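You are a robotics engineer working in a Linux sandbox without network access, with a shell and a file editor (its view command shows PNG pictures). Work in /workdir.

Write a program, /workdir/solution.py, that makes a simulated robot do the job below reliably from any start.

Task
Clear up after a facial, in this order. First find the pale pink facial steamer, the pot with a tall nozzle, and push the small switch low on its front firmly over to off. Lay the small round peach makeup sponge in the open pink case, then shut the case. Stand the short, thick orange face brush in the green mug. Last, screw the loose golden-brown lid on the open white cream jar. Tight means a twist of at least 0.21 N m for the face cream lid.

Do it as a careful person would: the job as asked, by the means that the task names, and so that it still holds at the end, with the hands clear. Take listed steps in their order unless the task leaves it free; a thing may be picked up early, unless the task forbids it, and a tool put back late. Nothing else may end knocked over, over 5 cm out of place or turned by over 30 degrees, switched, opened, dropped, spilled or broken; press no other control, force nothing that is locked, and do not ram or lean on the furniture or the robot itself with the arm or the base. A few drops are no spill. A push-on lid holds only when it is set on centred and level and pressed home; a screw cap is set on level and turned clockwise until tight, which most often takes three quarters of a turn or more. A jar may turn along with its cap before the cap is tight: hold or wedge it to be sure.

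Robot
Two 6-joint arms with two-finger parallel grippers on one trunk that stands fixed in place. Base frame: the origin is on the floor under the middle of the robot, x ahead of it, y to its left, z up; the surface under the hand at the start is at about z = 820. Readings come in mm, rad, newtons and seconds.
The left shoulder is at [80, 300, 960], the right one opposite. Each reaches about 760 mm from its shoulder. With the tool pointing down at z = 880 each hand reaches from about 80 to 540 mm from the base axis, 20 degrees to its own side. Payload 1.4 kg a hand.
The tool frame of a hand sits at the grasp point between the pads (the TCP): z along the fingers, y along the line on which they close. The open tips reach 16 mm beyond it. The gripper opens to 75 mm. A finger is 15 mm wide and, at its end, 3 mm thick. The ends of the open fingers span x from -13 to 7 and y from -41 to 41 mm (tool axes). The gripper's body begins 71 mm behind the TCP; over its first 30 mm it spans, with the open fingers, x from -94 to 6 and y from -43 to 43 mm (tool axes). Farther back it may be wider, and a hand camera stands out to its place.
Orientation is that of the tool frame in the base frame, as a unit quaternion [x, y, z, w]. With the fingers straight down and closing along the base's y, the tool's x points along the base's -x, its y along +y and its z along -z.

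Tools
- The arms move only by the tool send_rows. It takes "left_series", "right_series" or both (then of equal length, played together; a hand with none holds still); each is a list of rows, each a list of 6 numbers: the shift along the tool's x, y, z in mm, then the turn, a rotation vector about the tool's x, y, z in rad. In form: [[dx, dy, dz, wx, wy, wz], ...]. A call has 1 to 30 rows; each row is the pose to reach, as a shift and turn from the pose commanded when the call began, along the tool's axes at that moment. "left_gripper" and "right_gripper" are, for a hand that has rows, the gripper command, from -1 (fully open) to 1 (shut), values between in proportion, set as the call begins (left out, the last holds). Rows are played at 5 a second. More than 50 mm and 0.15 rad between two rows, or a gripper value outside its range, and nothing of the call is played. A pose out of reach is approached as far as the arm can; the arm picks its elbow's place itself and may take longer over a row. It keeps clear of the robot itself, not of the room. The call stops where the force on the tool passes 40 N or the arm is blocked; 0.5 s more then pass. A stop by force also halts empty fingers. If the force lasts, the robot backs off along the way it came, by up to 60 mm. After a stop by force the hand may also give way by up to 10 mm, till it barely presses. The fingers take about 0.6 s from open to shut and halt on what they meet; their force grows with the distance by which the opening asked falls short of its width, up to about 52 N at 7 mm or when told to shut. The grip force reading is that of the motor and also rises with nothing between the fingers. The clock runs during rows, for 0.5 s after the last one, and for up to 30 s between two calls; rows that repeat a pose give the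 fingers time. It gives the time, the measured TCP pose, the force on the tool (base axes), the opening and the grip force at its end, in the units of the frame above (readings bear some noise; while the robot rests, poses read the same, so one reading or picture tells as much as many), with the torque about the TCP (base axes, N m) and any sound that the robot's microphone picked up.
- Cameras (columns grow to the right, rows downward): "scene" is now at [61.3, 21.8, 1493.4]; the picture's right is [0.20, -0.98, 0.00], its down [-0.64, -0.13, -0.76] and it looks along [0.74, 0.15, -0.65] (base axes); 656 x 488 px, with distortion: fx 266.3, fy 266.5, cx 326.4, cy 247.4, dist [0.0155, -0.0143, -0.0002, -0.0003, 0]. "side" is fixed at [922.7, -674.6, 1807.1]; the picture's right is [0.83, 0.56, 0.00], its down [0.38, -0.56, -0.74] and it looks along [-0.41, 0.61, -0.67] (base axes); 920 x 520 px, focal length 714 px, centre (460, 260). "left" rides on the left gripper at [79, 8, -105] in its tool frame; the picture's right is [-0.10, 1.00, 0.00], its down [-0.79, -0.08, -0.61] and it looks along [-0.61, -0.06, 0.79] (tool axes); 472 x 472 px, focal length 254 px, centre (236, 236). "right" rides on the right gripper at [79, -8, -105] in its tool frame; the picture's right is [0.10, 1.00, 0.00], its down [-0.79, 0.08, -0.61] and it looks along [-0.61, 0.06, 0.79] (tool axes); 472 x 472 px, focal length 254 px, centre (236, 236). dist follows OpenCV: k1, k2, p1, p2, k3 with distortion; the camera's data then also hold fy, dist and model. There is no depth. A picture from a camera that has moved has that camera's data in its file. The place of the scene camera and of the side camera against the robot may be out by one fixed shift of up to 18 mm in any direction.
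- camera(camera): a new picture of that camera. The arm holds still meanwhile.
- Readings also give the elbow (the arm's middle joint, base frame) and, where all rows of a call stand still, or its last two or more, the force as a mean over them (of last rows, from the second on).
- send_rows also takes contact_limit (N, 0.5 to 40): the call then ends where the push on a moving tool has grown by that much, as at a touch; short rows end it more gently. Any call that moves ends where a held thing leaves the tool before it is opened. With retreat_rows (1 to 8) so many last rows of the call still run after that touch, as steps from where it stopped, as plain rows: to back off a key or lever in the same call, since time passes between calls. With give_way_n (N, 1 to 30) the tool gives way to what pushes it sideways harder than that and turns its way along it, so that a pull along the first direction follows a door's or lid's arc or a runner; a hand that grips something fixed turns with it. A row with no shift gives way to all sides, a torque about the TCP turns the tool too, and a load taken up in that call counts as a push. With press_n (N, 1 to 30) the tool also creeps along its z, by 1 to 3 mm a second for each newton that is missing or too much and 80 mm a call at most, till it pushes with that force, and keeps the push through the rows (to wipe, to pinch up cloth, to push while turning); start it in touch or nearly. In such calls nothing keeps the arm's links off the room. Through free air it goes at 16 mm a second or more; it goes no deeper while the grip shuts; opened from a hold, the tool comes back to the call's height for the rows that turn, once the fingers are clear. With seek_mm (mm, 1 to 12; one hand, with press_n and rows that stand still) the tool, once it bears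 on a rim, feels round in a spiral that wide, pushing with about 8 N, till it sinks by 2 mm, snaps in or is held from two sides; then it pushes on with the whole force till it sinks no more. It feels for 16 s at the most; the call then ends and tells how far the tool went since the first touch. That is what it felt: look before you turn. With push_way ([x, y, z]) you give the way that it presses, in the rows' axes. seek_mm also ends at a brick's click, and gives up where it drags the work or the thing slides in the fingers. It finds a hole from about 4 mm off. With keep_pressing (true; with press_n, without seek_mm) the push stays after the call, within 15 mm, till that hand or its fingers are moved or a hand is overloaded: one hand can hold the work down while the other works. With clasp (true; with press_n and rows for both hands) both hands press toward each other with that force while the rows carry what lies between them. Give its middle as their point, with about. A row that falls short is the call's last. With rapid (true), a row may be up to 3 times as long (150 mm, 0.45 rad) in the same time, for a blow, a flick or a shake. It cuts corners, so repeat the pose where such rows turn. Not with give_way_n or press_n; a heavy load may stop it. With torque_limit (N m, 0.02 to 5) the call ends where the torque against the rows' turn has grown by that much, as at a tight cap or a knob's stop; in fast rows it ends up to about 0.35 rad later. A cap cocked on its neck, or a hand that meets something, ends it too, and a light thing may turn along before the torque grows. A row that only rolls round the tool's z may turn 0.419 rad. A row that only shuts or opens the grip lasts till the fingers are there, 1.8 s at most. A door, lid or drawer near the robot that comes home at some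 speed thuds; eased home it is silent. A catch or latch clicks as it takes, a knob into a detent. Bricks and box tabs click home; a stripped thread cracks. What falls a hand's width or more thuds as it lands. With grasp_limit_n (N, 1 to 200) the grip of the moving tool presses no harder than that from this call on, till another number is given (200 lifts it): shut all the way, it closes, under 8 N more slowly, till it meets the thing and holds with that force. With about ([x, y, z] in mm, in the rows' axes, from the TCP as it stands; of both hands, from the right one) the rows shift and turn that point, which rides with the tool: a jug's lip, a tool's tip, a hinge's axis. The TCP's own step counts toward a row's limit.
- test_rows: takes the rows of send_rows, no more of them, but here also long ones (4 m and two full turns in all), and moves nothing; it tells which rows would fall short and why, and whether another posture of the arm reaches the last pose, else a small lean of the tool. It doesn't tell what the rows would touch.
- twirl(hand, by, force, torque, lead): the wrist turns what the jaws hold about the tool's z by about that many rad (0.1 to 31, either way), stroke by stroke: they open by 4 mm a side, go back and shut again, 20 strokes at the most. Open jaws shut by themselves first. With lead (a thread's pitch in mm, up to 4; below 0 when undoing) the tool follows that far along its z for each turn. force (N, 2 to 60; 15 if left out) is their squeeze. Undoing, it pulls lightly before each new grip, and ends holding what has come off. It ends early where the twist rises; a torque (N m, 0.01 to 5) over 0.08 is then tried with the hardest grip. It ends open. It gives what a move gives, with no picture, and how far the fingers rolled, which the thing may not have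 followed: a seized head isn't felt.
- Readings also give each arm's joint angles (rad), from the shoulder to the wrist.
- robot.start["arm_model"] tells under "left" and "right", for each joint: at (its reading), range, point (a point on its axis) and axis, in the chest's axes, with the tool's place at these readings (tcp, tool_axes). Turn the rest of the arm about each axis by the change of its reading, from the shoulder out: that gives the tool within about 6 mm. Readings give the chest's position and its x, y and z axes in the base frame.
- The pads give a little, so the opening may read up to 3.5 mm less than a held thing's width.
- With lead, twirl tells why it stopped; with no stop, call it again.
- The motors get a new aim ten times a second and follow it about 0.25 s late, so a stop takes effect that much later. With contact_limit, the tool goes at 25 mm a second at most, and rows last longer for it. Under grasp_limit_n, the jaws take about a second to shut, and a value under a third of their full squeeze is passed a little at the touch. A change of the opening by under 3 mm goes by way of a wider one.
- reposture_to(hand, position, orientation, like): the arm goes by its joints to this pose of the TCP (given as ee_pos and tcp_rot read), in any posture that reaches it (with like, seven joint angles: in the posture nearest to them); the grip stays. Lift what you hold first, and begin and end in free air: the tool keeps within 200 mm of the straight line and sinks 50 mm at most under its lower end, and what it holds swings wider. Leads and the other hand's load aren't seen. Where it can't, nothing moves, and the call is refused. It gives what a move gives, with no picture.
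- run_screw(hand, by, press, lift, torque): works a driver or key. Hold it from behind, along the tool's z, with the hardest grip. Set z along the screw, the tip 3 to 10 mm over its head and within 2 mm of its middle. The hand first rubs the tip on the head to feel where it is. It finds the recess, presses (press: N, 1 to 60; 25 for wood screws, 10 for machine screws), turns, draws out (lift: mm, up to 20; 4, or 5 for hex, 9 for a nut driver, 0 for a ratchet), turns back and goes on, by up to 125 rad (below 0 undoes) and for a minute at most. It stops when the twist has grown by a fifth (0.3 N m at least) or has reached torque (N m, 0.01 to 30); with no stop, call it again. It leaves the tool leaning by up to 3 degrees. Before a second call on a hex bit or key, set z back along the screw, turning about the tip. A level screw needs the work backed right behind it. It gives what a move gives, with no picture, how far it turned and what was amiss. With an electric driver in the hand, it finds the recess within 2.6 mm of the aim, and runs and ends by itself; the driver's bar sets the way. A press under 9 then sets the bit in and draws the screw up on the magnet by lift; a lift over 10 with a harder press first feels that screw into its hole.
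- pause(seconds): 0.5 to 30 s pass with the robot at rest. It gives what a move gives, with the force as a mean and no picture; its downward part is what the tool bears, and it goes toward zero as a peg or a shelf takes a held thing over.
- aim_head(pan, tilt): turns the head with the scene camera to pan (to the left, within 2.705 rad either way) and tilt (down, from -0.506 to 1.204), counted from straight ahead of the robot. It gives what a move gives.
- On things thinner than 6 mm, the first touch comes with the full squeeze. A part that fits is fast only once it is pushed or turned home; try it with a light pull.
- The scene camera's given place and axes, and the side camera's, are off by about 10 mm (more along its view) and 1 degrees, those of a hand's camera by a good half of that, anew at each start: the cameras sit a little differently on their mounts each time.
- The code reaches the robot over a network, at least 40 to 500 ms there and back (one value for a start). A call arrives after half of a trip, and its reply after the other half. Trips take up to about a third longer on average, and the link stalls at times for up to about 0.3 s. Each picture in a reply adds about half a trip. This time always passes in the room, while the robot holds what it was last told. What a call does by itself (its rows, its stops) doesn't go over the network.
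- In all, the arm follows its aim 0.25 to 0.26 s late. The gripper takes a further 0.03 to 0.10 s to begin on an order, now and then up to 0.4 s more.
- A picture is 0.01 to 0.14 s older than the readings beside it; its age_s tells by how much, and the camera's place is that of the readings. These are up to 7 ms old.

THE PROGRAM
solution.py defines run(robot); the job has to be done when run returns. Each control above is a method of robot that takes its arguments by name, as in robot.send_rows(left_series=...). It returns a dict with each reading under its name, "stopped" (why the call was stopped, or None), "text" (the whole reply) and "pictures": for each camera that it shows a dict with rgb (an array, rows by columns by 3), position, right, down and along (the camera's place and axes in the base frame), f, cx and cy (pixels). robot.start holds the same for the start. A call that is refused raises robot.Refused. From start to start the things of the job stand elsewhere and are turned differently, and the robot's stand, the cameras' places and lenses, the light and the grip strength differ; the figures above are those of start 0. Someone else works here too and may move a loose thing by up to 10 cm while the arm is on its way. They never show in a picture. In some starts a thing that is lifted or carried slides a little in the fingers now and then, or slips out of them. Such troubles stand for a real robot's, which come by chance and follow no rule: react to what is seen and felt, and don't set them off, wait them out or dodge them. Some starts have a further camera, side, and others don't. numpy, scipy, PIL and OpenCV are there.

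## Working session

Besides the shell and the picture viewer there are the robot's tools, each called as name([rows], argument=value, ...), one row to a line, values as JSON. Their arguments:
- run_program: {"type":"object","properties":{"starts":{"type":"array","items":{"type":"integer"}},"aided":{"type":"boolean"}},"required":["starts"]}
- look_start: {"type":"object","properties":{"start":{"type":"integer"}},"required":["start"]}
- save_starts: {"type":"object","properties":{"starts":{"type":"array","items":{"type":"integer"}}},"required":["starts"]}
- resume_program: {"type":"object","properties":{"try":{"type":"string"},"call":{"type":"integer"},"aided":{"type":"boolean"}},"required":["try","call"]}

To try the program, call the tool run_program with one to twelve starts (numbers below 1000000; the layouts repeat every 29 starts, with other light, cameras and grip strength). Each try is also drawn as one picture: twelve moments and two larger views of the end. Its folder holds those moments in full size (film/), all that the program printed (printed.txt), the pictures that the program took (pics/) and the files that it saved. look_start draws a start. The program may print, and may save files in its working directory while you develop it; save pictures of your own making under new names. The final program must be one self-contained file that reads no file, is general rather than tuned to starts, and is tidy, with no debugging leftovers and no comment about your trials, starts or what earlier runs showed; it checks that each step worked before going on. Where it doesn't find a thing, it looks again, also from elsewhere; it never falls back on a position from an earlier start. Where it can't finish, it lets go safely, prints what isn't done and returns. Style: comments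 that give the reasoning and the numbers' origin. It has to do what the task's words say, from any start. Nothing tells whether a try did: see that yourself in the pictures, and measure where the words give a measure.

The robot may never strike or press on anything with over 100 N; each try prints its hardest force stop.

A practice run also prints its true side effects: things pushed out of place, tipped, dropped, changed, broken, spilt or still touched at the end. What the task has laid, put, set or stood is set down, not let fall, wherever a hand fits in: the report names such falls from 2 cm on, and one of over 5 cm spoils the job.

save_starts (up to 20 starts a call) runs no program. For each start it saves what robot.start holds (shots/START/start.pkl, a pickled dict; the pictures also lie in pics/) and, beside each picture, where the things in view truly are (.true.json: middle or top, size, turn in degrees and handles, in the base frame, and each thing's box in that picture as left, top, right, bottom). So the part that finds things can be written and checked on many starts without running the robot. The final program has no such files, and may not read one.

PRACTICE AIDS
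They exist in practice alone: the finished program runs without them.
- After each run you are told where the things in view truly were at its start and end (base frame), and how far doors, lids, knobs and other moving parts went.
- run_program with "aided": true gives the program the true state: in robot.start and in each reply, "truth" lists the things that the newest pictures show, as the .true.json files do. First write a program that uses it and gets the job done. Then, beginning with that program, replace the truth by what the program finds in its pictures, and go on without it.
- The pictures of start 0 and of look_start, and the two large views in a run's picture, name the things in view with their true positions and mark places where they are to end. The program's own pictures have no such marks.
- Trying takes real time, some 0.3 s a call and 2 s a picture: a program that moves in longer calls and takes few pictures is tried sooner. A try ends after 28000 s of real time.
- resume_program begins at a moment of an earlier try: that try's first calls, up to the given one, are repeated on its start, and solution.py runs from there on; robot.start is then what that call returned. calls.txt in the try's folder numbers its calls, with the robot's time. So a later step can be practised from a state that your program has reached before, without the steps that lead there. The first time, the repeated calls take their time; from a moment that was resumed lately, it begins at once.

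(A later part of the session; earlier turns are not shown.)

```bash
cd /workdir && cat src/d_find.py src/e_belief.py
```

```text
# ------------------------------------------------------------------------------------------- matching outlines

LAYERED = ("jar", "switch")  # their first parts show against the later ones; other things show as one patch
# How far a fit may stray from its first guess.  Height and tilt are left some freedom because the camera's own
# pose is not yet exact.
FREEDOM = np.array([30, 30, 8, 0.03, 0.03, 0.3, 0.08])
FAR_EDGE = 790.0  # no hand gets at a loose thing farther ahead than this
NUDGE = np.array([0.1, 0.1, 0.1, 0.002, 0.002, 0.002, 0.002])


def hulls(view, name, pose):
    return [cv2.convexHull(view.project(part).astype(np.float32))[:, 0] for part in shape(name, pose)]


def silhouette(view, name, pose, corner, size):
    patch = np.zeros(size[::-1], np.float32)
    for index, hull in list(enumerate(hulls(view, name, pose)))[::-1]:
        paint(patch, hull - corner, float(name != "switch" or index > 0))  # the white rocker is a hole in its box
    return patch


class Sighting:
    """Points on a thing's expected outline, each with the nearest fitting edge in the picture."""

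    def __init__(self, view, name, pose, hidden, colour, reach):
        self.view, self.name, self.pose, self.overlap = view, name, pose, 0.0
        self.trace(hidden)
        self.weight = np.zeros(len(self.pixels))
        if len(self.pixels):
            self.snap(colour, reach)

    def trace(self, hidden):
        parts = [self.view.project(part).astype(np.float32) for part in shape(self.name, self.pose)]
        rings = [cv2.convexHull(part, returnPoints=False).ravel() for part in parts]
        first, rows = 0, []
        for index, (part, ring) in enumerate(zip(parts, rings)):
            side = part[np.roll(ring, -1)] - part[ring]
            run = np.append(0, np.cumsum(norm(side)))
            at = np.arange(0.5, run[-1], max(1.5, run[-1] / 90))
            k = np.searchsorted(run, at) - 1
            share = (at - run[k]) / (run[k + 1] - run[k])
            pixels = part[ring[k]] + share[:, None] * side[k]
            keep = self.view.shows(pixels, hidden)
            for other in range(index if self.name in LAYERED else len(parts)):
                if other != index:
                    hull = parts[other][rings[other]]
                    keep &= np.array([cv2.pointPolygonTest(hull, p.tolist(), True) < -0.7 for p in pixels], bool)
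            sign = np.full(len(k), -1 if self.name == "switch" and index == 0 else 1)
            outward = unit(side[k][:, ::-1] * [1, -1]) * sign[:, None]
            rows.append(np.column_stack([first + ring[k], first + np.roll(ring, -1)[k], share, pixels, outward])[keep])
            first += len(part)
        rows = np.vstack(rows)
        self.ends, self.share = rows[:, :2].astype(int), rows[:, 2:3]
        self.pixels, self.normals = rows[:, 3:5], rows[:, 5:]

    def snap(self, colour, reach):
        """Move each point along its normal to the sharpest edge that has the thing's colour on its inner side."""
        steps = np.arange(-reach - 3, reach + 3.1, 0.5)
        lines = self.pixels[:, None] + steps[:, None] * self.normals[:, None]
        aside = self.normals[:, None, ::-1] * [1, -1]
        profile = sum(sample(self.view.contrast, lines + k * aside) for k in (-1, 0, 1)) / 3
        slope = norm(profile[:, 6:-4] - profile[:, 4:-6])
        peak = (slope[:, 1:-1] >= slope[:, :-2]) & (slope[:, 1:-1] > slope[:, 2:])
        along = sample(colour, lines)
        inner, outer = (along[:, :-12] + along[:, 3:-9]) / 2, along[:, 12:]
        fits = inner if self.name == "jar" else np.clip(inner - outer, 0, 1)  # the jar is as grey as the counter
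        score = peak * slope[:, 1:-1] * fits * np.exp(-0.5 * (steps[6:-6] / reach) ** 2)
        rows, best = np.arange(len(score)), score.argmax(1)
        shift = steps[best + 6] + 0.5 * summit(*(slope[rows, best + k] for k in range(3)))
        self.pixels = self.pixels + shift[:, None] * self.normals
        self.weight = np.clip(score[rows, best] / 0.02 - 0.3, 0, 1)  # the counter's mottling stays under 0.01

    def points(self, pose):
        corners = np.vstack(shape(self.name, pose))
        return corners[self.ends[:, 0]] * (1 - self.share) + corners[self.ends[:, 1]] * self.share

    def misses(self, pose, eye=None):
        return ((self.view.project(self.points(pose), eye) - self.pixels) * self.normals).sum(-1)

    def slopes(self, pose, eye=None):
        base = self.misses(pose, eye)
        return np.column_stack([(self.misses(pose + d, eye) - base) / d.sum() for d in np.diag(NUDGE)])

    def trust(self, misses, scale=0.7):
        return self.weight / (1 + (misses / scale) ** 2) ** 2

    def settle(self, guess, freedom, scale):
        J = self.slopes(self.pose) * freedom
        for _ in range(3):
            misses = self.misses(self.pose)
            w = self.trust(misses, scale)
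            step = np.linalg.solve(J.T @ (J * w[:, None]) + np.eye(7),
                                   -J.T @ (w * misses) - (self.pose - guess) / freedom)
            self.pose = self.pose + step * freedom

    @property
    def support(self):
        """The share of the visible outline that lies on edges."""
        return (self.weight * (abs(self.misses(self.pose)) < 1.0)).mean() if len(self.weight) >= 12 else 0.0


def fit(view, name, guess, hidden, colour, freedom=FREEDOM):
    pose = guess
    for reach in (2, 2, 1.5) if name == "jar" else (7, 4, 2.5, 2):
        sighting = Sighting(view, name, pose, hidden, colour, reach)
        if sighting.weight.sum() < 8:
            return None
        sighting.settle(guess, freedom, reach / 2)
        pose = sighting.pose
    sighting.overlap = sighting.support if name == "jar" else slide(view, name, pose, hidden, colour, 0)[0]
    return sighting


def middle(name, pose):
    return place([0, 0, HEIGHT[name] / 2], pose)


def slide(view, name, pose, hidden, colour, reach):
    """Slide a thing's silhouette over the picture to where it best covers its colour: the overlap and the pose."""
    ring = np.vstack(hulls(view, name, pose))
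    corner = np.floor(ring.min(0)).astype(int) - 5
    size = np.ceil(ring.max(0)).astype(int) + 6 - corner
    if size.max() > 700:
        return 0.0, pose
    patch = silhouette(view, name, pose, corner, size)
    around = grown(patch, 4)
    window = tuple(map(int, size + 2 * reach))
    shift = np.float32([[1, 0, reach - corner[0]], [0, 1, reach - corner[1]]])
    seen = cv2.warpAffine((hidden == 0).astype(np.float32), shift, window)
    found = cv2.warpAffine(colour, shift, window) * seen
    both, expected, present = (cv2.matchTemplate(a, b, cv2.TM_CCORR) for a, b in
                               ((found, patch), (seen, patch), (found, around)))
    overlap = 2 * both / (np.maximum(expected, 0.3 * patch.sum()) + present + 5)
    row, column = np.unravel_index(overlap.argmax(), overlap.shape)
    centre = middle(name, pose)
    moved = pose.copy()
    moved[:3] += view.cast(view.project(centre) + [column - reach, row - reach], centre[2]) - centre
    return float(overlap.max()), moved


def patches(view, name, near, radius, colour):
    """Poses at which patches of a thing's colour and of about its size lie."""
    _, _, stats, centres = cv2.connectedComponentsWithStats((colour > 0.5).astype(np.uint8))
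    found = []
    for area, pixel in zip(stats[1:, cv2.CC_STAT_AREA], centres[1:]):
        if area < 25:
            continue
        pose, centre = near.copy(), np.vstack(shape(name, near)).mean(0)
        pose[:3] += view.cast(pixel, centre[2]) - centre
        if norm(pose[:2] - near[:2]) < radius:
            ratio = area / (1 + max(map(cv2.contourArea, hulls(view, name, pose))))
            if 0.15 < ratio < 8:
                found.append((abs(math.log(ratio)), pose))
    return [pose for _, pose in sorted(found, key=lambda item: item[0])[:12]]


def rims(view, near, radius, hidden, colour):
    """Poses at which the jar's outlines lie on edges: it has no colour to be found by."""
    gx, gy = (cv2.Sobel(view.contrast[..., 0], cv2.CV_32F, *d) / 8 * (hidden == 0) for d in ((1, 0), (0, 1)))
    slope, found = np.dstack([gx, gy]), []
    tile = 50.0  # within this much the outline keeps its form
    count = math.ceil(radius / tile - 0.5)
    for offset in np.column_stack(grid(*[np.arange(-count, count + 1) * tile] * 2)):
        pose = near + np.append(offset, np.zeros(5))
        shown = view.shows(view.project(middle("jar", pose)), view.blind * 0)
        if norm(offset) > radius + tile / 2 or not shown or not plausible(view, "jar", pose):
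            continue
        outline = Sighting(view, "jar", pose, view.blind * 0, colour, 1)
        if len(outline.ends) < 20:
            continue
        step = np.clip(norm(pose[:3] - view.eye[0]) / view.focal[0], 1.0, 2.5)
        shifts = np.column_stack(grid(*[np.arange(-tile / 2, tile / 2, step)] * 2, [0.0]))
        pixels, normals = view.project(outline.points(pose)[::2] + shifts[:, None]), outline.normals[::2]
        g = sample(slope, pixels)
        across, along = abs((g * normals).sum(-1)), abs((g * normals[:, ::-1] * [1, -1]).sum(-1))
        score = np.clip((across - 1.5 * along) / 0.02, -0.3, 1).mean(1)
        score *= sample(colour, pixels - 3 * normals).mean(1) ** 2
        for _ in range(3):  # its nested rings also match one another
            best = shifts[score.argmax()]
            found.append((score.max(), pose + np.append(best, np.zeros(4))))
            score[norm(shifts - best) < 3] = 0
    return [pose for _, pose in sorted(found, key=lambda item: -item[0])[:5]]


def attitudes(name, pose):
    """The ways in which a thing can have come to rest at a place."""
    turns = np.arange(0, 360, 15) * DEG
    if name == "case":
        return [np.array([*pose[:5], turn, pose[6]]) for turn in turns]
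    if name == "brush":
        centre = middle(name, pose)
        return [standing(*centre[:2])] + [
            np.array([*(centre - heading(turn) * HEIGHT[name] / 2)[:2], TABLE + 15.5, 0, 92 * DEG, turn, 0])
            for turn in turns]
    return [pose]


def plausible(view, name, pose):
    """Whether a thing can be at a pose: a loose one lies within reach, the switch sits on the pale pink pot."""
    if name != "switch":
        return pose[0] < FAR_EDGE
    pot = np.zeros_like(view.blind)
    paint(pot, cv2.convexHull(view.project(place(POT, pose)).astype(np.float32))[:, 0])
    pot = pot > view.blind
    return view.colour("pot")[pot].sum() > 0.2 * pot.sum()


def merit(sighting):
    """From 0 to 2.  A lying brush can look like a standing one, which is the likelier."""
    return sighting.overlap + sighting.support - 0.1 * lying(sighting.pose) if sighting else 0.0


def find(view, name, near, radius, hidden, turned=False, freedom=FREEDOM, support=0.4):
    """The best sighting of a thing within a radius of a pose, or None.  With `turned` any attitude is tried."""
    colour = view.colour(name) * (hidden == 0)
    if name == "jar":
        guesses = rims(view, near, radius, hidden, colour)
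    else:
        seeds = [near] + patches(view, name, near, radius, colour)
        seeds = [pose for seed in seeds for pose in (attitudes(name, seed) if turned else [seed])]
        slid = sorted((slide(view, name, pose, hidden, colour, 25) for pose in seeds), key=lambda item: -item[0])
        slid = [(overlap, pose) for overlap, pose in slid if overlap > 0.4 and plausible(view, name, pose)]
        best = slid[:4 if turned else 2] + [item for item in slid if not lying(item[1])][:1]
        guesses = [pose for overlap, pose in best if overlap > slid[0][0] - 0.1]
    sightings = [fit(view, name, guess, hidden, colour, freedom) for guess in guesses]
    sightings = [s for s in sightings if s and s.overlap > 0.55 and s.support > support
                 and norm((middle(name, s.pose) - middle(name, near))[:2]) < radius]
    return max(sightings, key=merit, default=None)


def counter_edge(view, eye):
    """How far ahead the counter begins: where the picture, followed toward the robot, first turns darker."""
    x, y = np.meshgrid(np.arange(480, 200, -3), np.arange(-100, 450, 10))
    profile = np.median(sample(view.light, view.project(np.stack([x, y, np.full(x.shape, TABLE)], -1), eye)), axis=0)
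    return x[0, 4 + np.argmax(profile[4:] < 0.92 * profile[:-4])]


# The outline of one finger as its camera sees it, in the tool frame with the jaws shut; fitted to pictures.
FINGER = np.array([[5, 31, -66], [7, 6.6, -12.5], [7, 1.5, 16], [7, 0, 16], [-4, 0, 15], [-41, 0, -30], [-80, 0, -66]])
PALM = np.array([[12, -90, -59], [12, 90, -59], [50, 90, -110], [50, -90, -110]])


def finger(width, side):
    return (FINGER + [0, width / 2, 0]) * [1, side, 1]


def fingertip(view, mount, width, side):
    """Where a fingertip is in the picture, to within 30 px of where the mount puts it; None if it is unclear."""
    outline = view.project(finger(width, side), mount)
    corner = np.round(outline[2]).astype(int) - [14, 8]
    fine = np.ones((128, 116), np.float32)
    paint(fine, (outline - corner + 0.5) * 4 - 0.5, 0)
    template = blur(cv2.resize(fine, (29, 32), interpolation=cv2.INTER_AREA), 0.9)
    x, y = corner - 30
    light = view.rgb[y:y + 92, x:x + 89].max(-1)
    match = cv2.matchTemplate(np.minimum(light, np.median(light[:60])), template, cv2.TM_CCOEFF_NORMED)
    row, column = np.add(np.unravel_index(match[1:-1, 1:-1].argmax(), (59, 59)), 1)
    shift = [column + summit(*match[row, column - 1:column + 2]), row + summit(*match[row - 1:row + 2, column])]
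    return outline[2] + shift - 30 if match[row, column] > 0.93 else None
# ------------------------------------------------------------------------------------------------------ belief

ON_COUNTER = np.array([40, 40, 0.4, 0.004, 0.004, 0.5, 0.03])  # the spread of a pose that was just found
SHOVED = np.array([60, 60, 0, 0, 0, 0.6, 0])  # what another person's hand can do to it


class Belief:
    """A Kalman filter over named blocks of numbers: the things' poses and the errors of arms and cameras."""

    def __init__(self):
        self.slots, self.mean, self.covariance = {}, np.zeros(0), np.zeros((0, 0))

    def __contains__(self, name):
        return name in self.slots

    def __getitem__(self, name):
        return self.mean[self.slots[name]]

    def spread(self, name):
        return np.sqrt(np.diag(self.covariance)[self.slots[name]])

    def put(self, name, value, spread):
        if name not in self:
            self.slots[name] = len(self.mean) + np.arange(len(value))
            self.mean, self.covariance = np.pad(self.mean, (0, len(value))), np.pad(self.covariance, (0, len(value)))
        self.fade(name, 0, spread)
        self.mean[self.slots[name]] = value

    def fade(self, name, keep, spread):
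        """Shrink a block toward zero by the factor `keep`, and add fresh uncertainty."""
        slot, factor = self.slots[name], np.ones(len(self.mean))
        factor[slot] = keep
        self.mean, self.covariance = self.mean * factor, self.covariance * np.outer(factor, factor)
        self.covariance[slot, slot] += np.square(spread) + 1e-12

    def solve(self, slopes, misses, loose=()):
        """Weigh misses of unit variance against the belief: the new mean and covariance, and the surprise."""
        root = np.linalg.cholesky(self.covariance + 1e-12 * np.eye(len(self.mean)))
        for name in loose:
            root = np.hstack([root, np.eye(len(root))[:, self.slots[name]] * SHOVED])
        A = slopes @ root
        inverse = np.linalg.inv(np.eye(A.shape[1]) + A.T @ A)
        z = -inverse @ A.T @ misses
        return self.mean + root @ z, root @ inverse @ root.T, z @ z + norm(misses + A @ z) ** 2

    def measure(self, name, misses_of):
        """Learn from misses (in units of their noise) that depend on one block alone."""
        value, misses = self[name], misses_of(self[name])
        slopes = np.zeros((len(misses), len(self.mean)))
        slopes[:, self.slots[name]] = np.column_stack([misses_of(value + d) - misses
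                                                       for d in 1e-4 * np.eye(len(value))]) / 1e-4
        self.mean, self.covariance, _ = self.solve(slopes, misses)

    def linearise(self, at, camera, eye_of, sightings):
        errors = at[self.slots[camera]]
        eye, others = eye_of(errors), [eye_of(errors + d) for d in 1e-4 * np.eye(len(errors))]
        rows = []
        for s in sightings:
            pose = at[self.slots[s.name]]
            points, misses, slopes = s.points(pose), s.misses(pose, eye), np.zeros((len(s.pixels), len(at)))
            pixels = np.array([s.view.project(points, other) for other in others]) - s.view.project(points, eye)
            slopes[:, self.slots[camera]] = (pixels * s.normals).sum(-1).T / 1e-4
            slopes[:, self.slots[s.name]] = s.slopes(pose, eye)
            # Neighbouring edge points err together: an outline counts as ten points, each good to 0.3 px and
            # 0.3 mm, and as a whole it may look 0.3 px too fat or thin.
            noise = math.hypot(0.3, 0.3 * s.view.focal[0] / norm(points.mean(0) - eye[0]))
            weight = s.trust(s.misses(s.pose))
            weight = np.sqrt(weight * min(1, 10 / weight.sum())) / noise
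            row = np.column_stack([slopes, misses + slopes @ (self.mean - at)]) * weight[:, None]
            share = 1 - 1 / math.sqrt(1 + (0.3 * norm(weight)) ** 2)
            rows.append(row - share * np.outer(unit(weight), unit(weight) @ row))
        rows = np.vstack(rows)
        return rows[:, :-1], rows[:, -1]

    def absorb(self, camera, eye_of, sightings, sure):
        """Learn from one picture's sightings, and return those that were believed.

        One that does not agree with the rest means that its thing was moved, if it is among the `sure` ones.
        """
        if not sightings:
            return []
        at, moved = self.mean.copy(), []
        for s in sightings:
            at[self.slots[s.name]] = s.pose
        system = self.linearise(at, camera, eye_of, sightings)
        while len(moved) < len(sightings):
            surprise, name = min((self.solve(*system, moved + [s.name])[2], s.name)
                                 for s in sightings if s.name not in moved)
            if self.solve(*system, moved)[2] - surprise < 20:  # chance gives about 3
                break
            if name not in sure:
                return self.absorb(camera, eye_of, [s for s in sightings if s.name != name], sure)
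            moved.append(name)
        system = self.linearise(self.solve(*system, moved)[0], camera, eye_of, sightings)
        self.mean, self.covariance, _ = self.solve(*system, moved)
        return sightings
```

```bash
cd /workdir && cat src/f_arm.py src/g_room.py
```

```text
# -------------------------------------------------------------------------------------------------------- arms

# An arm's errors: each joint's fixed offset, each joint's play, the give of three joints under the arm's weight,
# a shift of the whole arm, and the shift and turn of the camera on its mount.
OFFSET, PLAY, GIVE, SHIFT, MOUNT = slice(0, 6), slice(6, 12), slice(12, 15), slice(15, 18), slice(18, 24)
PLAY_SPREAD = np.array([0.1, 0.1, 0.1, 0.2, 0.25, 0.3]) * DEG
ARM_SPREAD = np.concatenate([np.array([1, 1, 1, 2, 2, 2]) * DEG, PLAY_SPREAD, [0.5 * DEG] * 3, [2] * 3, [5] * 3,
                             [0.5 * DEG] * 3])
# Each joint is a spring to its aim, with dry friction that grows with its load.  The springs (N m a radian) were
# measured by pressing on the counter, the lead that an aim needs to move its joint by small steps to and fro.
STIFFNESS = np.array([80.0, 80, 80, 10, 10, 10])
STICTION, LOAD_STICTION = np.array([0.14, 0.07, 0.1, 0.1, 0.18, 0.18]) * DEG, np.array([0.45, 0.18, 0.28]) * DEG
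BLOCKED = np.array([12.7, 12.7, 12.7, 2.1, 2.1, 2.1])  # N m; at a tenth more the robot ends a call as blocked
RINGING = 20 * DEG  # with a straighter elbow the hand swings by up to 25 mm, and the readings do not show it
TIP = np.array([0.0, 0.0, 16.0])


class Arm:
    """One arm.  Its callers speak of true poses; readings and commands are converted here."""

    def __init__(self, robot, side, belief):
        self.robot, self.side, self.belief = robot, side, belief
        self.chain = Chain(robot.start["arm_model"][side], np.array(robot.start["chest position"]))
        self.heard, self.sag, self.surveyed, self.adrift = "", np.zeros(6), set(), False
        self.read(robot.start)
        position, axes = camera_pose(robot.start["pictures"][side])
        self.mount = self.reading[1].T @ (position - self.reading[0]), self.reading[1].T @ axes
        self.aim, self.q_at_picture, self.tips_seen, self.tints, self.held = self.q, self.q, 0, [], None
        belief.put(side, np.zeros(len(ARM_SPREAD)), ARM_SPREAD)

    def read(self, reply):
        self.reading = (np.array(reply[self.side + "_ee_pos"], float),
                        Rotation.from_quat(reply[self.side + "_tcp_rot"]).as_matrix())
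        self.q = self.chain.solve(*self.reading)
        self.width, self.force = reply[self.side + "_width"], np.array(reply[self.side + "_wrist_force"])
        self.torque, self.joints = np.array(reply[self.side + "_ft_torque"]), reply[self.side + "_joint angles"]
        self.heard += str(reply.get("heard") or "")

    @staticmethod
    def levers(q):
        """How hard the arm's weight bears on the shoulder, the elbow and the wrist's pitch."""
        upper, fore, hand = math.cos(q[1]), math.cos(q[1] - q[2]), math.sin(q[1] - q[2] - q[3])
        return np.array([upper + 0.6 * fore + 0.3 * hand, fore + 0.5 * hand, hand])

    def bias(self, q, errors):
        """True joint angles less read ones."""
        return errors[OFFSET] + errors[PLAY] + np.pad(errors[GIVE] * self.levers(q), (1, 2))

    def friction(self, q):
        return STICTION + np.pad(LOAD_STICTION * abs(self.levers(q)), (1, 2))

    def angles(self):
        return self.q + self.bias(self.q, self.belief[self.side])

    def pose(self, errors=None):
        errors = self.belief[self.side] if errors is None else errors
        p, R = self.chain.pose(self.q + self.bias(self.q, errors))
        return p + errors[SHIFT], R

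    def mounted(self, errors):
        return self.mount[0] + errors[MOUNT][:3], rot(errors[MOUNT][3:]) @ self.mount[1]

    def eye(self, errors, pose=None):
        (p, R), (position, axes) = pose or self.pose(errors), self.mounted(errors)
        return p + R @ position, R @ axes

    def view(self, reply=None):
        """A picture from the hand's camera.  The first ones with open jaws also tell how the camera is mounted."""
        view = View((reply or self.robot.camera(camera=self.side))["pictures"][self.side])
        keep = np.ones(len(ARM_SPREAD))
        keep[PLAY] = np.exp(-0.1 - abs(self.q - self.q_at_picture) / 0.3)  # play changes as a joint travels
        self.belief.fade(self.side, keep, ARM_SPREAD * np.sqrt(1 - keep ** 2))
        self.q_at_picture = self.q
        if self.tips_seen < 3 and self.width > 70:
            tips = [fingertip(view, self.mounted(self.belief[self.side]), self.width, side) for side in (-1, 1)]
            if all(tip is not None for tip in tips):
                model = [finger(self.width, side)[2] for side in (-1, 1)]
                self.belief.measure(self.side, lambda e: (view.project(model, self.mounted(e)) - tips).ravel() / 0.8)
                self.tips_seen += 1
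        errors = self.belief[self.side]
        for outline in (finger(self.width, -1), finger(self.width, 1), PALM):
            paint(view.blind, view.project(outline, self.mounted(errors)))
        view.blind, view.eye = grown(view.blind, 4 if self.tips_seen else 15), self.eye(errors)
        view.balance(self.tints)
        return view

    def margins(self, p, R):
        """How far true poses keep the elbow from ringing, and the joints from their stops."""
        q = self.chain.solve(p, R) - self.bias(self.q, self.belief[self.side])
        return q[..., 2] - RINGING, self.chain.slack(q)

    def reaches(self, p, R):
        bend, slack = self.margins(p, R)
        return (bend > 0) & (slack > 2 * DEG)

    def play(self, poses, width=None, push=None, at=TIP):
        """Move through true poses, a row each.

        Each joint's aim leads by its friction.  With `push` it leads also by as much as bends the joint's spring
        till the tool's point `at` exerts that force (one vector, or one for each row).
        """
        errors, aims = self.belief[self.side], []
        goals = [self.chain.solve(p - errors[SHIFT], R) for p, R in poses]
        goals = [q - self.bias(q, errors) for q in goals]
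        if push is None:
            last, lead = self.q, np.clip((self.aim - self.q - self.sag) / self.friction(self.q), -1, 1)
        else:
            last, lead = goals[0], np.zeros(6)
        for goal, force in zip(goals, np.broadcast_to(0.0 if push is None else push, (len(goals), 3))):
            moves = abs(goal - last) > 0.06 * DEG
            last, lead = np.where(moves, goal, last), np.where(moves, np.sign(goal - last), lead)
            torques = self.chain.torques(goal, at, force)
            torques /= max(1, (abs(torques) / BLOCKED).max())
            aims.append(goal + self.sag * (push is None) + lead * self.friction(goal) + torques / STIFFNESS)
        self.send(aims + aims[-1:] * 2, width)  # two rows at rest let the arm catch up before it is read
        if push is None:  # what friction does not explain is sag, and the next move makes it good
            gap, band = self.aim - self.q, self.friction(self.q)
            self.sag = np.clip(np.clip(0.7 * self.sag, gap - band, gap + band), -0.8 * DEG, 0.8 * DEG)

    def send(self, aims, width=None, **options):
        """Send joint aims as rows, which count from the last aim."""
        if width is not None:
            options[self.side + "_gripper"] = float(np.clip(1 - width / 37.5, -1, 1))
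        rows = [self.aim]
        for aim in np.clip(aims, *(self.chain.limits + [0.5 * DEG, -0.5 * DEG]).T):
            p, R = self.chain.pose(np.linspace(rows[-1], aim, 9))
            count = math.ceil(max(8 * strides(p, R, 44, 0.13).max(), 1))  # a row may have 50 mm and 0.15 rad
            rows += list(np.linspace(rows[-1], aim, count + 1)[1:])
        for first in range(0, len(rows) - 1, 24):  # 24 rows turn by under half a turn
            p, R = self.chain.pose(rows[first:first + 25])
            series = np.hstack([(p[1:] - p[0]) @ R[0], rotvec(R[0].T @ R[1:])]).tolist()
            reply = self.robot.send_rows(**{self.side + "_series": series}, **options)
            self.read(reply)
            mishap = reply["stopped"] or ("out of reach" in reply["text"] and "the hand could not get there")
            self.aim, self.adrift = (self.q, True) if mishap else (rows[first + len(series)], self.adrift)
            if self.held and (self.width < self.held.least or "left the tool" in str(mishap)):
                name, self.held = self.held.name, None
                raise Lost(name)
            if mishap:
                raise Trouble(mishap)

    def rebase(self):
        """After a stop the aim that rows count from is only roughly known; a move to a given pose makes it exact."""
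        if self.adrift:
            p, R = self.chain.pose(self.aim)
            self.read(self.robot.reposture_to(hand=self.side, position=p.tolist(), like=self.joints,
                                              orientation=Rotation.from_matrix(R).as_quat().tolist()))
            self.adrift = False

    def line(self, p, R=None, step=20.0, **options):
        self.play(between(self.pose(), (p, self.pose()[1] if R is None else R), step), **options)

    def shift(self, by, **options):
        self.line(self.pose()[0] + by, **options)

    def settle(self, p, R, tolerance=1.0, step=12.0):
        """Go straight to a pose and correct till the readings agree; friction leaves a move 2 to 8 mm short."""
        for tries in range(5):
            self.line(p, R, step)
            now, axes = self.pose()
            if norm(now - p) < tolerance and norm(rotvec(axes @ R.T)) < tolerance * DEG:
                break
            if tries and norm(now - p) > 12:
                raise Trouble("the hand met something")

    def jaws(self, width, **options):
        self.send([self.aim] * 4, width, **options)

    def follow(self, corners, pace=1.0, **options):
        """Move through joint angles, starting and ending gently."""
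        q = polyline(corners, 0.01)
        p, R = self.chain.pose(q)
        rows = np.append(0, np.cumsum(strides(p, R, 36, 0.11))) / pace
        count = math.ceil(rows[-1]) + 3
        speed = np.minimum(1, np.minimum(np.arange(count) + 1, count - np.arange(count)) / 3)
        picked = np.minimum(np.searchsorted(rows, np.cumsum(speed) / speed.sum() * rows[-1]), len(q) - 1)
        self.play(list(zip(p[picked] + self.belief[self.side][SHIFT], R[picked])), **options)


def strides(p, R, length, angle):
    """The steps between successive poses, in units of a length or an angle, whichever gives more."""
    return np.maximum(norm(np.diff(p, axis=0)) / length, norm(rotvec(R[1:] @ R[:-1].transpose(0, 2, 1))) / angle)


def between(start, end, step):
    """Evenly spaced poses from one (left out) to another."""
    (p0, R0), (p, R) = start, end
    turn = rotvec(R @ R0.T)
    count = math.ceil(max(norm(p - p0) / step, norm(turn) / 0.1, 1))
    return [(p0 + t * (p - p0), rot(t * turn) @ R0) for t in np.arange(1, count + 1) / count]


def polyline(corners, step):
    legs = [np.linspace(a, b, math.ceil(abs(b - a).max() / step) + 1, endpoint=False)
            for a, b in zip(corners, corners[1:])]
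    return np.vstack(legs + [corners[-1]])
# --------------------------------------------------------------------------------------------------- clearance

def hand_points(width):
    """Points (x, y, z, radius) in the tool frame that cover the fingers, the gripper's body and its camera."""
    rows = []
    for z in (16, 11, 5, -2, -10, -19, -28, -38, -48, -58, -66):
        back = np.interp(z, [-60, -47, -35, -20, 0, 16], [-94, -88, -57, -41, -23, -8])
        thick = np.interp(z, [-66, -12, 16], [31, 7, 2.5])
        across = np.linspace(back, 7, math.ceil((7 - back) / (6 if z > -15 else 14)) + 1)
        rows += [[x, side * (width / 2 + thick), z, 0] for x in across for side in (-1, 1)]
        rows += [[x, side * (width / 2 + thick / 3), z, 0] for x in (back, 7) for side in (-1, 1) if z < -15]
    rows += [[x, y, z, 10] for x in np.linspace(-84, -2, 6) for y in np.linspace(-37, 37, 5) for z in (-70, -90)]
    rows += [[-44, 0, z, 36] for z in (-115, -140, -166)]
    rows += [[x, 0, -120, 10] for x in (5, 25, 45, 65)] + [[87, 0, -114, 27]]
    return np.array(rows, float)


class Solid:
    """An upright prism with rounded corners, hollow if it has a wall."""

    def __init__(self, foot, axes, half, corner, height, wall=None):
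        self.foot, self.axes, self.half, self.corner = foot, axes, np.array(half, float), corner
        self.height, self.wall = height, wall

    def distance(self, points):
        local = (points - self.foot) @ self.axes
        q = abs(local[..., :2]) - self.half + self.corner
        side = norm(np.maximum(q, 0)) + np.minimum(q.max(-1), 0) - self.corner
        if self.wall:
            side = abs(side + self.wall / 2) - self.wall / 2
        above = abs(local[..., 2] - self.height / 2) - self.height / 2
        return np.hypot(np.maximum(side, 0), np.maximum(above, 0)) + np.minimum(np.maximum(side, above), 0)


def solids(name, pose):
    axes = attitude(pose)

    def post(radius, low, high, x=0.0, y=0.0, wall=None):
        return Solid(place([x, y, low], pose), axes, [radius] * 2, radius, high - low, wall)

    if name == "case":
        lid_axes = axes @ rot([-pose[6], 0, 0])
        return [Solid(pose[:3], axes, [CASE_L, CASE_W], 16, CASE_H, 3),
                Solid(place(swung([0, -1.5, 36], pose[6]), pose), lid_axes, [CASE_L, CASE_W + 1.5], 16, 4.5)]
    if name == "mug":  # the handle, 35 mm deep and lower than the rim, may point any way
        return [post(MUG_R, 0, MUG_H, wall=4), post(MUG_R + 35, 0, MUG_H - 12, wall=38)]
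    if name == "brush":
        return [post(15.5, 0, 55), post(10.6, 55, 118)]
    if name == "switch":  # its box, the pot, and the nozzle behind that with its overhanging spout
        return [Solid(place([17, -5, 0], pose), axes, [14, 30], 4, 29),
                post(58, 0, 115, 82, -5), post(30, 0, 260, 150, -5), post(45, 190, 260, 125, -5)]
    # A lid reaches down to the counter, for the jar that may be under it.
    return [post({"sponge": SPONGE_R, "lid": LID_R, "jar": JAR_R}[name], min(TABLE - pose[2], 0), HEIGHT[name])]


def gaps(arm, p, R, width, obstacles, load=None, floor=TABLE):
    """For each tool pose, how far arm, hand and load stay from the counter and from each obstacle."""
    cloud = hand_points(width) if load is None else np.vstack([hand_points(width), load])
    _, _, elbow, joint, _ = arm.chain.links(arm.chain.solve(p, R))
    forearm = np.stack([joint + t * (elbow - joint) for t in (0, 0.15, 0.3, 0.5)], 1)
    points = np.concatenate([p[:, None] + cloud[:, :3] @ R.transpose(0, 2, 1), forearm], 1)
    radius = np.append(cloud[:, 3], [48, 42, 38, 38])
    table = np.full((len(p), 1 + len(obstacles)), 100.0)
    table[:, 0] = (points[..., 2] - floor - radius).min(1)
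    for column, solid in enumerate(obstacles, 1):
        near = norm(p[:, :2] - solid.foot[:2]) < 380
        if near.any():
            table[near, column] = (solid.distance(points[near]) - radius).min(1)
    return table


def clearance(*args, **options):
    return gaps(*args, **options).min(1)


def orientations(leans, tilts=(0,), spacing=10):
    """Tool axes for every azimuth: leaned about the closing line, with that line tilted out of level."""
    azimuth, lean, tilt = (a * DEG for a in grid(np.arange(0, 360, spacing), leans, tilts))
    return about_z(azimuth) @ rot(np.outer(tilt, [1, 0, 0])) @ tool_axes(0.0, lean), lean, tilt


def strain(arm, p, R):
    """A cost for postures near the end of the reach or near a joint's stop."""
    q, (bend, slack) = arm.chain.solve(p, R), np.maximum(arm.margins(p, R), 0)
    return 2 * np.exp(-bend / (6 * DEG)) + np.exp(-slack / (8 * DEG)) + 0.15 * (q[..., 4] ** 2 + 0.3 * q[..., 5] ** 2)


def cramped(gap, least, ample):
    """A cost for a gap: endless below the least, none from the ample one on."""
    return np.where(gap < least, np.inf, 3 * np.clip((ample - gap) / (ample - least), 0, 1) ** 2)


def cheapest(cost, extra, batch=24):
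    """The least of cost + extra(indices), and its index.  `extra` is slow and never negative."""
    order, best = np.argsort(cost), (np.inf, 0)
    for first in range(0, len(order), batch):
        chunk = order[first:first + batch]
        chunk = chunk[cost[chunk] < best[0]]
        if not len(chunk):
            break
        total = cost[chunk] + extra(chunk)
        best = min(best, (total.min(), chunk[total.argmin()]))
    return best


class Plan:
    """A tool pose at a thing, and the straight way out of it."""

    def __init__(self, cost=np.inf, arm=None, p=None, R=None, out=None):
        self.cost, self.arm, self.p, self.R, self.out = cost, arm, p, R, out
        self.spot = None  # what the pose hung on when it was planned
        self.sequel = None  # what the step does from there on


def plan_contact(arm, p, R, out, cost, width, obstacles, least=2.0, ample=12.0, floor=TABLE - 8, target=None):
    """The cheapest of some contact poses that the arm reaches, enters with room to spare, and sees on its way in.

    The counter is taken as lower than it is, since fingertips are meant to come near it.
    """
    reachable = arm.reaches(p, R) & arm.reaches(p + out, R)
    cost = np.where(reachable, cost + strain(arm, p, R) + 0.5 * strain(arm, p + out, R), np.inf)

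    def tightness(k):
        gap = clearance(arm, p[k], R[k], width, obstacles, floor=floor)
        for share in (0.25, 0.5, 0.75, 1):
            free = np.flatnonzero(gap >= least)
            gap[free] = np.minimum(gap[free], clearance(arm, (p[k] + share * out[k])[free], R[k][free], width,
                                                        obstacles, floor=floor))
        # A thing does not hide itself, but a look into the case can be barred by its lid, 40 mm from its middle.
        seen, own = (p[k], 45) if target is None else (target, 25)
        eye = p[k] + out[k] + R[k] @ arm.mount[0]
        sight = eye + np.linspace(0.15, 0.8, 8)[:, None, None] * (seen - eye)
        free = np.min([np.full(len(k), 20)] + [solid.distance(sight).min(0) for solid in obstacles
                                              if norm((solid.foot - seen)[..., :2]).min() > own], axis=0)
        return cramped(gap, least, ample) + 3 * np.clip(1 - free / 20, 0, 1)

    total, k = cheapest(cost, tightness)
    return Plan(total, arm, p[k], R[k], out[k]) if total < np.inf else Plan()
```

```bash
cd /workdir && cat src/h_bench.py src/i_hands.py
```

```text
# ------------------------------------------------------------------------------------------- the place of work

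OPEN = 75.0
SCENE_SPREAD = np.array([10, 10, 14, 1.2 * DEG, 1.2 * DEG, 1.2 * DEG])  # from the brief
HELD_FREEDOM = np.array([6, 6, 6, 0.06, 0.06, 0.06, 0.001])
Hold = namedtuple("Hold", "height pad width squeeze least most")
THINGS = ("switch", "sponge", "case", "brush", "mug", "lid", "jar")
# For each thing that is carried: the height on it at which it is gripped, the point of the pads (tool x, y, z)
# that is put there, the jaws' opening on the way in, their squeeze, and the openings that mean a hold.
HOLDS = {
    "sponge": Hold(15.0, [0, 0, 7], 72, 3, 12, 56),
    "brush": Hold(98.0, [-4, 0, 2], 50, 25, 10, 33),
    "lid": Hold(7.0, [-1, 0, 11.5], OPEN, 35, 53, 63),
}


class Grip:
    """A thing in the hand.  Its pose is kept as if the hand were still at `frame`, where it took the thing."""

    def __init__(self, name, pose, frame):
        self.name, self.pose, self.frame, self.least = name, pose, frame, HOLDS[name].least

    def in_tool(self, points):
        return (points - self.frame[0]) @ self.frame[1]

    def point(self, height):
        return self.in_tool(place([0, 0, height], self.pose))

    def axis(self):
        return attitude(self.pose)[:, 2] @ self.frame[1]

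    def refit(self, pose, eye):
        """Take a new fit.  The squashed sponge fools it in size and tilt, so for that only a sideways slide counts."""
        if self.name == "sponge":
            was = middle("sponge", self.pose)
            slid, ray = middle("sponge", pose) - was, unit(was - eye)
            slid -= ray * (slid @ ray)
            pose = self.pose + np.append(slid * (norm(slid) > 3), np.zeros(4))
        self.pose = pose

    def cloud(self):
        points = self.in_tool(np.vstack(shape(self.name, self.pose))[::5])
        return np.column_stack([points, np.zeros(len(points))])


class Bench:
    """The two arms and what is known of the things."""

    def __init__(self, robot):
        self.robot, self.belief = robot, Belief()
        self.arms = [Arm(robot, side, self.belief) for side in ("left", "right")]
        self.belief.put("scene", np.zeros(6), SCENE_SPREAD)
        self.known = set()  # things that stand on the counter by themselves, at a place that is known
        self.put_away, self.parked = set(), set()
        self.view, self.seen = None, set()  # the last picture, and what was found in it
        self.tries, self.front, self.homes, self.twist = 0, None, {}, 0.0

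    def __getitem__(self, name):
        return self.belief[name]

    def obstacles(self, *but):
        return [solid for name in self.known - set(but) for solid in solids(name, self[name])]

    # Looking

    def cover(self, view, name):
        """The pixels in which a thing can't show, for the gripper or a nearer thing."""
        def depth(thing):
            return norm(middle(thing, self[thing]) - view.eye[0])

        mask = np.zeros_like(view.blind)
        for other in self.known - {name}:
            ahead = ((np.vstack(shape(other, self[other])) - view.eye[0]) @ view.eye[1][:, 2]).min() > 10
            if name in self.known and ahead and depth(other) < depth(name):
                for hull in hulls(view, other, self[other]):
                    paint(mask, hull)
        return grown(mask, 2) | view.blind

    def spot(self, view, name, wanted):
        """A sighting of a thing at its known place, or as far from it as someone may have shoved it."""
        hidden = self.cover(view, name)
        shown = view.shows(view.project(np.vstack(shape(name, self[name]))), hidden).mean()
        sighting = find(view, name, self[name], 45, hidden) if shown > 0.25 else None
        if (wanted or shown > 0.8) and merit(sighting) < 1.5:
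            other = find(view, name, self[name], 150, hidden, turned=wanted, support=0.6)
            if merit(other) > merit(sighting) + 0.1:
                sighting = other
                if norm(other.pose[3:6] - self[name][3:6]) > 0.6:
                    self.enter(name, other.pose)
        return sighting

    def learn(self, view, camera, eye_of, wanted, lost):
        """Match a picture against all that should show in it.  Returns the names of the things that were seen.

        `lost` things are looked for everywhere, and with each failed try a poorer match will do.
        """
        sightings = [self.spot(view, name, name in wanted) for name in sorted(self.known)]
        for name in lost:
            hinge = self[name][6] if name in self.belief else {"case": 100 * DEG, "switch": ROCKER}.get(name, 0)
            near = np.array([520, 180, self.resting(name), 0, 0, 0, hinge])
            sightings.append(find(view, name, near, 520, view.blind, turned=True, support=0.7 - 0.05 * self.tries))
            if sightings[-1]:
                self.enter(name, sightings[-1].pose)
        sightings = [s for s in sightings if s]
        sure = {s.name for s in sightings if s.name in wanted or merit(s) > 1.6}
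        sightings = self.belief.absorb(camera, eye_of, sightings, sure)
        view.eye, self.view = eye_of(self[camera]), view
        return {s.name for s in sightings}

    def resting(self, name):
        """The height on which a thing stands."""
        return TABLE + SUNK * (name == "lid" and "jar" in self.put_away)

    def enter(self, name, pose):
        """Take note of a thing that has been found."""
        down = lying(pose)
        self.belief.put(name, [*pose[:2], self.resting(name) + 15.5 * down, 0, 92 * DEG * down, *pose[5:]],
                        ON_COUNTER + np.array([0, 0, 3, 0, 0.05, 0, 0]) * down)
        self.known.add(name)

    def overview(self, lost=()):
        """Look with the head's camera, the arms out of its way."""
        for arm in self.arms:
            self.park(arm)
        view = View(self.robot.camera(camera="scene")["pictures"]["scene"])
        position, axes = view.eye

        def eye_of(errors):
            return position + errors[:3], axes @ rot(errors[3:])

        view.eye = eye_of(self["scene"])
        view.balance([])
        self.front = lambda: counter_edge(view, eye_of(self["scene"]))  # it gains from what is learnt later
        return self.learn(view, "scene", eye_of, (), lost)

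    def look(self, arm, *wanted, lost=()):
        """Look with a hand's camera.  A held thing is measured too, and counts as seen only if it is still there."""
        view, seen, grip = arm.view(), set(), arm.held
        if grip:
            view.eye = arm.eye(self[arm.side], grip.frame)
            # The pads keep it centred and square to their closing line; it can slide and swing between them.
            sighting = find(view, grip.name, grip.pose, 40, view.blind, freedom=HELD_FREEDOM)
            if sighting:
                seen = {grip.name}
                grip.refit(sighting.pose, view.eye[0])
            mask = np.zeros_like(view.blind)
            for hull in hulls(view, grip.name, grip.pose):
                paint(mask, hull)
            view.blind, view.eye = view.blind | grown(mask, 3), arm.eye(self[arm.side])
        self.seen = seen | self.learn(view, arm.side, arm.eye, wanted, lost)
        arm.surveyed |= {name for name in self.seen - seen if norm(self[name][:3] - view.eye[0]) < 360}
        return self.seen

    # Moving about

    def posture(self, arm, swing, radius=300.0, height=1030.0):
        """A raised posture, drawn in, with the arm's plane swung away from straight ahead to its own side."""
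        azimuth = math.copysign(swing, arm.chain.foot[1])
        return np.append((arm.chain.foot + radius * heading(azimuth))[:2], height), tool_axes(azimuth, 12 * DEG)

    def park(self, arm):
        if arm not in self.parked:
            self.travel(arm, *self.posture(arm, 0))
            arm.follow([arm.angles(), arm.chain.solve(*self.posture(arm, 85 * DEG, 255))])
            self.parked.add(arm)

    def travel(self, arm, p, R, width=None):
        """Go to a pose by the lowest way that keeps clear of the things.  Only one arm is out at a time."""
        if arm in self.parked:
            for other in self.arms:
                self.park(other)
            arm.follow([arm.angles(), arm.chain.solve(*self.posture(arm, 0))])
            self.parked.remove(arm)
        load, obstacles = arm.held and arm.held.cloud(), self.obstacles()

        def room(q):  # the counter counts as 35 mm higher, for low clutter that isn't looked for
            return gaps(arm, *arm.chain.pose(q), max(arm.width, width or 0), obstacles, load, TABLE + 35)

        def raised(p, R):
            inward = unit((arm.chain.foot - p) * [1, 1, 0])
            for height in (0, 35, 70, 110, 160):
                spots = p + height * (UP + np.outer([0, 0.3, 0.6, 1, 1.5], inward))
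                reached = arm.reaches(spots, np.tile(R, (len(spots), 1, 1))) | (height == 0)
                if reached.any():
                    yield height, arm.chain.solve(spots[reached.argmax()], R)

        ups, downs = list(raised(*arm.pose())), list(raised(p, R))
        start, end = ups[0][1], downs[0][1]
        first, last = room(np.array([start, end])) - 3
        ways = sorted(((h0 + h1, [start, a, b, end]) for h0, a in ups for h1, b in downs), key=lambda way: way[0])
        for demand in (1.0, 0.5, 0.2):
            for _, corners in ways:
                q = polyline(corners, 0.04)
                track = arm.chain.pose(q)[0][:, None]
                # 30 mm of room are asked for, but less near the ends, which may lie close to things.
                need = np.minimum(first + 0.25 * norm(track - track[0]), last + 0.25 * norm(track - p))
                if (room(q) >= np.minimum(need, demand * np.minimum(need, 30))).all():
                    return arm.follow(corners, (0.7 if arm.held else 1.0) * (0.5 + demand / 2), width=width)
        raise Trouble("there is no clear way for the hand")

    def inspect(self, point, distance=130.0, arms=None):
        """Bring a hand to where its camera looks down on a point, and return that arm."""
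        leans, rolls, spans = grid(np.arange(-10, 61, 10) * DEG, np.arange(-90, 91, 30) * DEG, [0, 40, 80])
        plans = []
        for arm in arms or self.arms:
            R = tool_axes(math.atan2(*(point - arm.chain.foot)[1::-1]), leans, rolls)
            cost = 2 * leans ** 2 + 0.3 * rolls ** 2 + spans / 60 + 0.7 * (arm in self.parked)
            least = 20 if arm.surveyed else 45  # an arm that has seen nothing yet may be 25 mm off its readings
            plans.append(plan_contact(arm, point - (distance + spans[:, None]) * R[:, :, 2], R, np.zeros((len(R), 3)),
                                      cost, OPEN, self.obstacles(), least, least + 20, target=point))
        plan = min(plans, key=lambda plan: plan.cost)
        if plan.cost == np.inf:
            raise Trouble("there is no place to look from")
        self.travel(plan.arm, plan.p, plan.R, None if plan.arm.held else OPEN)
        return plan.arm

    def survey(self, arm, *names):
        """Look from above at those things that an arm has not yet seen from near by."""
        for name in names:
            if name in self.known and name not in arm.surveyed:
                if name not in self.look(self.inspect(self[name][:3], 170, [arm]), name):
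                    raise Lost(name)
                arm.surveyed.add(name)

    def search(self, *names):
        """Look for those things whose places are not known, also from elsewhere.  Returns what is still missing."""
        def missing():
            return [name for name in names if name not in self.known]

        for pan, tilt in ((0.3, 0.9), (0.0, 0.75)):
            if missing():
                self.robot.aim_head(pan=pan, tilt=tilt)
                self.belief.fade("scene", 0.7, 0.7 * SCENE_SPREAD)  # part of its error turns with the head
                self.overview(lost=[name for name in THINGS if name not in self.known | self.put_away])
        for x, y in ((520, 200), (480, 420), (660, 200), (500, 0), (400, 200), (620, 400), (620, -30), (480, -200)):
            if missing():
                self.look(self.inspect(np.array([x, y, TABLE]), 200), lost=missing())
        return missing()

    def need(self, *names):
        for name in self.search(*names):
            raise Lost(name)
# ------------------------------------------------------------------------------------- approaching and carrying

def anchor(bench, arm, name, R):
    """What a contact with a thing hangs on: that thing's place, less the place of what is in the hand."""
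    return middle(name, bench[name]) - (R @ arm.held.point(0) if arm.held else 0)


def aimed(bench, plan, name):
    """A plan's contact point, kept with its thing as the pictures correct that thing's place."""
    return plan.p + anchor(bench, plan.arm, name, plan.R) - plan.spot


def approach(bench, name, planner, width=None, stops=(1.0, 0.45)):
    """Bring a hand up to a thing by stages, looking at each, and plan anew if the thing has been moved."""
    for _ in range(6):
        plan = planner()
        if plan.cost == np.inf:
            raise Trouble(f"there is no way to get a hand at the {name}")
        if name not in plan.arm.surveyed:
            bench.survey(plan.arm, name)
            continue
        arm, turn, axis = plan.arm, bench[name][5], plan.arm.held and plan.arm.held.axis()
        plan.spot = anchor(bench, arm, name, plan.R)
        bench.travel(arm, plan.p + plan.out, plan.R, width)
        for stage, share in enumerate(stops):
            if stage:
                arm.settle(aimed(bench, plan, name) + share * plan.out, plan.R, 2.0)
            before = aimed(bench, plan, name)
            if name not in bench.look(arm, name):
                arm.line(plan.p + plan.out, plan.R)
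                bench.look(bench.inspect(middle(name, bench[name])), name)
                if name not in bench.seen:
                    raise Lost(name)
                break
            turned = name == "case" and abs(bench[name][5] - turn) > 6 * DEG
            swung = arm.held and norm(arm.held.axis() - axis) > 7 * DEG
            if norm(aimed(bench, plan, name) - before) > (6 if stage else 15) or turned or swung:
                arm.line(plan.p + plan.out, plan.R)
                bench.look(arm, name)  # someone may still have been pushing it
                break
        else:
            return plan
    raise Trouble(f"the {name} does not keep still")


def plan_pick(bench, name, choices, follow_up):
    """The best grip on a thing among some orientations, counting what `follow_up` says it costs to put it down."""
    hold, pose = HOLDS[name], bench[name]
    (R, lean, tilt), pad = choices, hold.pad
    if lying(pose):  # a lying brush is taken across its length
        square = abs(R[:, :, 1] @ attitude(pose)[:, 2]) < 0.1
        R, lean, tilt, pad = R[square], lean[square], tilt[square], [0, 0, 9]
    p = place([0, 0, hold.height], pose) - R @ pad + np.outer(25 * abs(tilt), UP)  # the lower finger needs room
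    out = 60 * unit(UP * 0.5 - R[:, :, 2])
    # Grips that hold the thing alike differ only in how easy they are to reach.
    alike = np.column_stack([np.round(R[:, :, 0] @ attitude(pose)[:, 2] * 4) * lying(pose), lean, tilt])
    plans = [plan_contact(arm, p[k], R[k], out[k], 0.3 * (arm in bench.parked) + 5 * abs(tilt[k]), hold.width,
                          bench.obstacles(name), least=3, ample=20, floor=TABLE - 18)
             for arm in bench.arms for k in ((alike == kind).all(1) for kind in np.unique(alike, axis=0))]
    total, k = cheapest(np.array([plan.cost for plan in plans]), batch=1, extra=lambda ks: [
        follow_up(bench, plans[k].arm, Grip(name, pose, (plans[k].p, plans[k].R))).cost for k in ks])
    plans[k].cost = total
    return plans[k]


def take(bench, name, planner, squeeze=None):
    """Close a hand on a thing where it stands."""
    hold = HOLDS[name]
    plan = approach(bench, name, planner, hold.width)
    arm = plan.arm
    arm.settle(aimed(bench, plan, name) + 0.15 * plan.out, plan.R, 1.5)
    arm.settle(aimed(bench, plan, name), plan.R)
    try:
        arm.jaws(0, grasp_limit_n=squeeze or hold.squeeze)
        if not hold.least < arm.width < hold.most:
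            raise Lost(name)
    except Trouble:
        arm.jaws(hold.width)
        raise
    pose, (p, R) = bench[name], arm.pose()
    pose[:3] -= R[:, 1] * ((place([0, 0, hold.height], pose) - p) @ R[:, 1])  # the jaws centre it
    arm.held = Grip(name, pose, (p, R))
    bench.known.remove(name)
    return plan


def pick(bench, name, choices, follow_up):
    plan = take(bench, name, lambda: plan_pick(bench, name, choices, follow_up))
    plan.arm.shift(0.4 * plan.out + 5 * UP, step=8)
    return plan.arm


def release(arm, width, way):
    """Open the jaws and draw the hand off.  Returns where the thing was left."""
    grip, (p, R), arm.held = arm.held, arm.pose(), None
    arm.jaws(width)
    arm.shift(way, step=8)
    return p + R @ grip.point(0)


def uprights(grip, R, allowed):
    """Of some tool axes, those that hold a thing within an angle of upright or nearly; the latter are righted."""
    axis = R @ grip.axis()
    tilt = np.arccos(np.clip(axis[:, 2], -1, 1))
    excess = np.maximum(tilt - allowed, 0)
    keep = excess < 6 * DEG
    return (rot(unit(np.cross(axis, UP)) * excess[:, None]) @ R)[keep], (tilt - excess)[keep]


def plan_set_down(bench, arm, grip, wish):
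    """The free place on the counter nearest to a wish where a held thing can be left, much as it was found."""
    spots = np.column_stack(grid(np.arange(bench.front() + 90, 620, 30), np.arange(-180, 400, 30), [TABLE + 15]))
    obstacles = bench.obstacles(grip.name)
    room = np.min([solid.distance(spots) for solid in obstacles] + [np.full(len(spots), 200)], axis=0)
    cost = norm(spots[:, :2] - wish[:2]) / 100 + cramped(room, 50, 130)
    righting = np.cross(attitude(grip.pose)[:, 2], UP) * (not lying(grip.pose))  # it may have swung in the fingers
    R = about_z(np.arange(0, 360, 15) * DEG) @ rot(righting) @ grip.frame[1]
    k, j = grid(np.argsort(cost)[:12], np.arange(len(R)))
    p = spots[k] - R[j] @ grip.point(HEIGHT[grip.name] / 2)
    p[:, 2] = TABLE - (grip.cloud()[:, :3] @ R[0, 2]).min()
    return plan_contact(arm, p, R[j], 50 * unit(UP - R[j][:, :, 2]), cost[k], OPEN, obstacles, 3, 20, TABLE - 18)


def set_down(bench, arm, wish):
    name, plan = arm.held.name, plan_set_down(bench, arm, arm.held, wish)
    if plan.cost == np.inf:
        raise Trouble(f"there is no place to set the {name} down")
    bench.travel(arm, plan.p + plan.out, plan.R)
    arm.line(plan.p + 0.15 * plan.out, plan.R, 12)
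    arm.line(plan.p - 2 * UP, plan.R, 4)
    bench.enter(name, standing(*release(arm, HOLDS[name].width, plan.out)[:2]))
    if name not in bench.look(arm, name):
        bench.known.remove(name)
```

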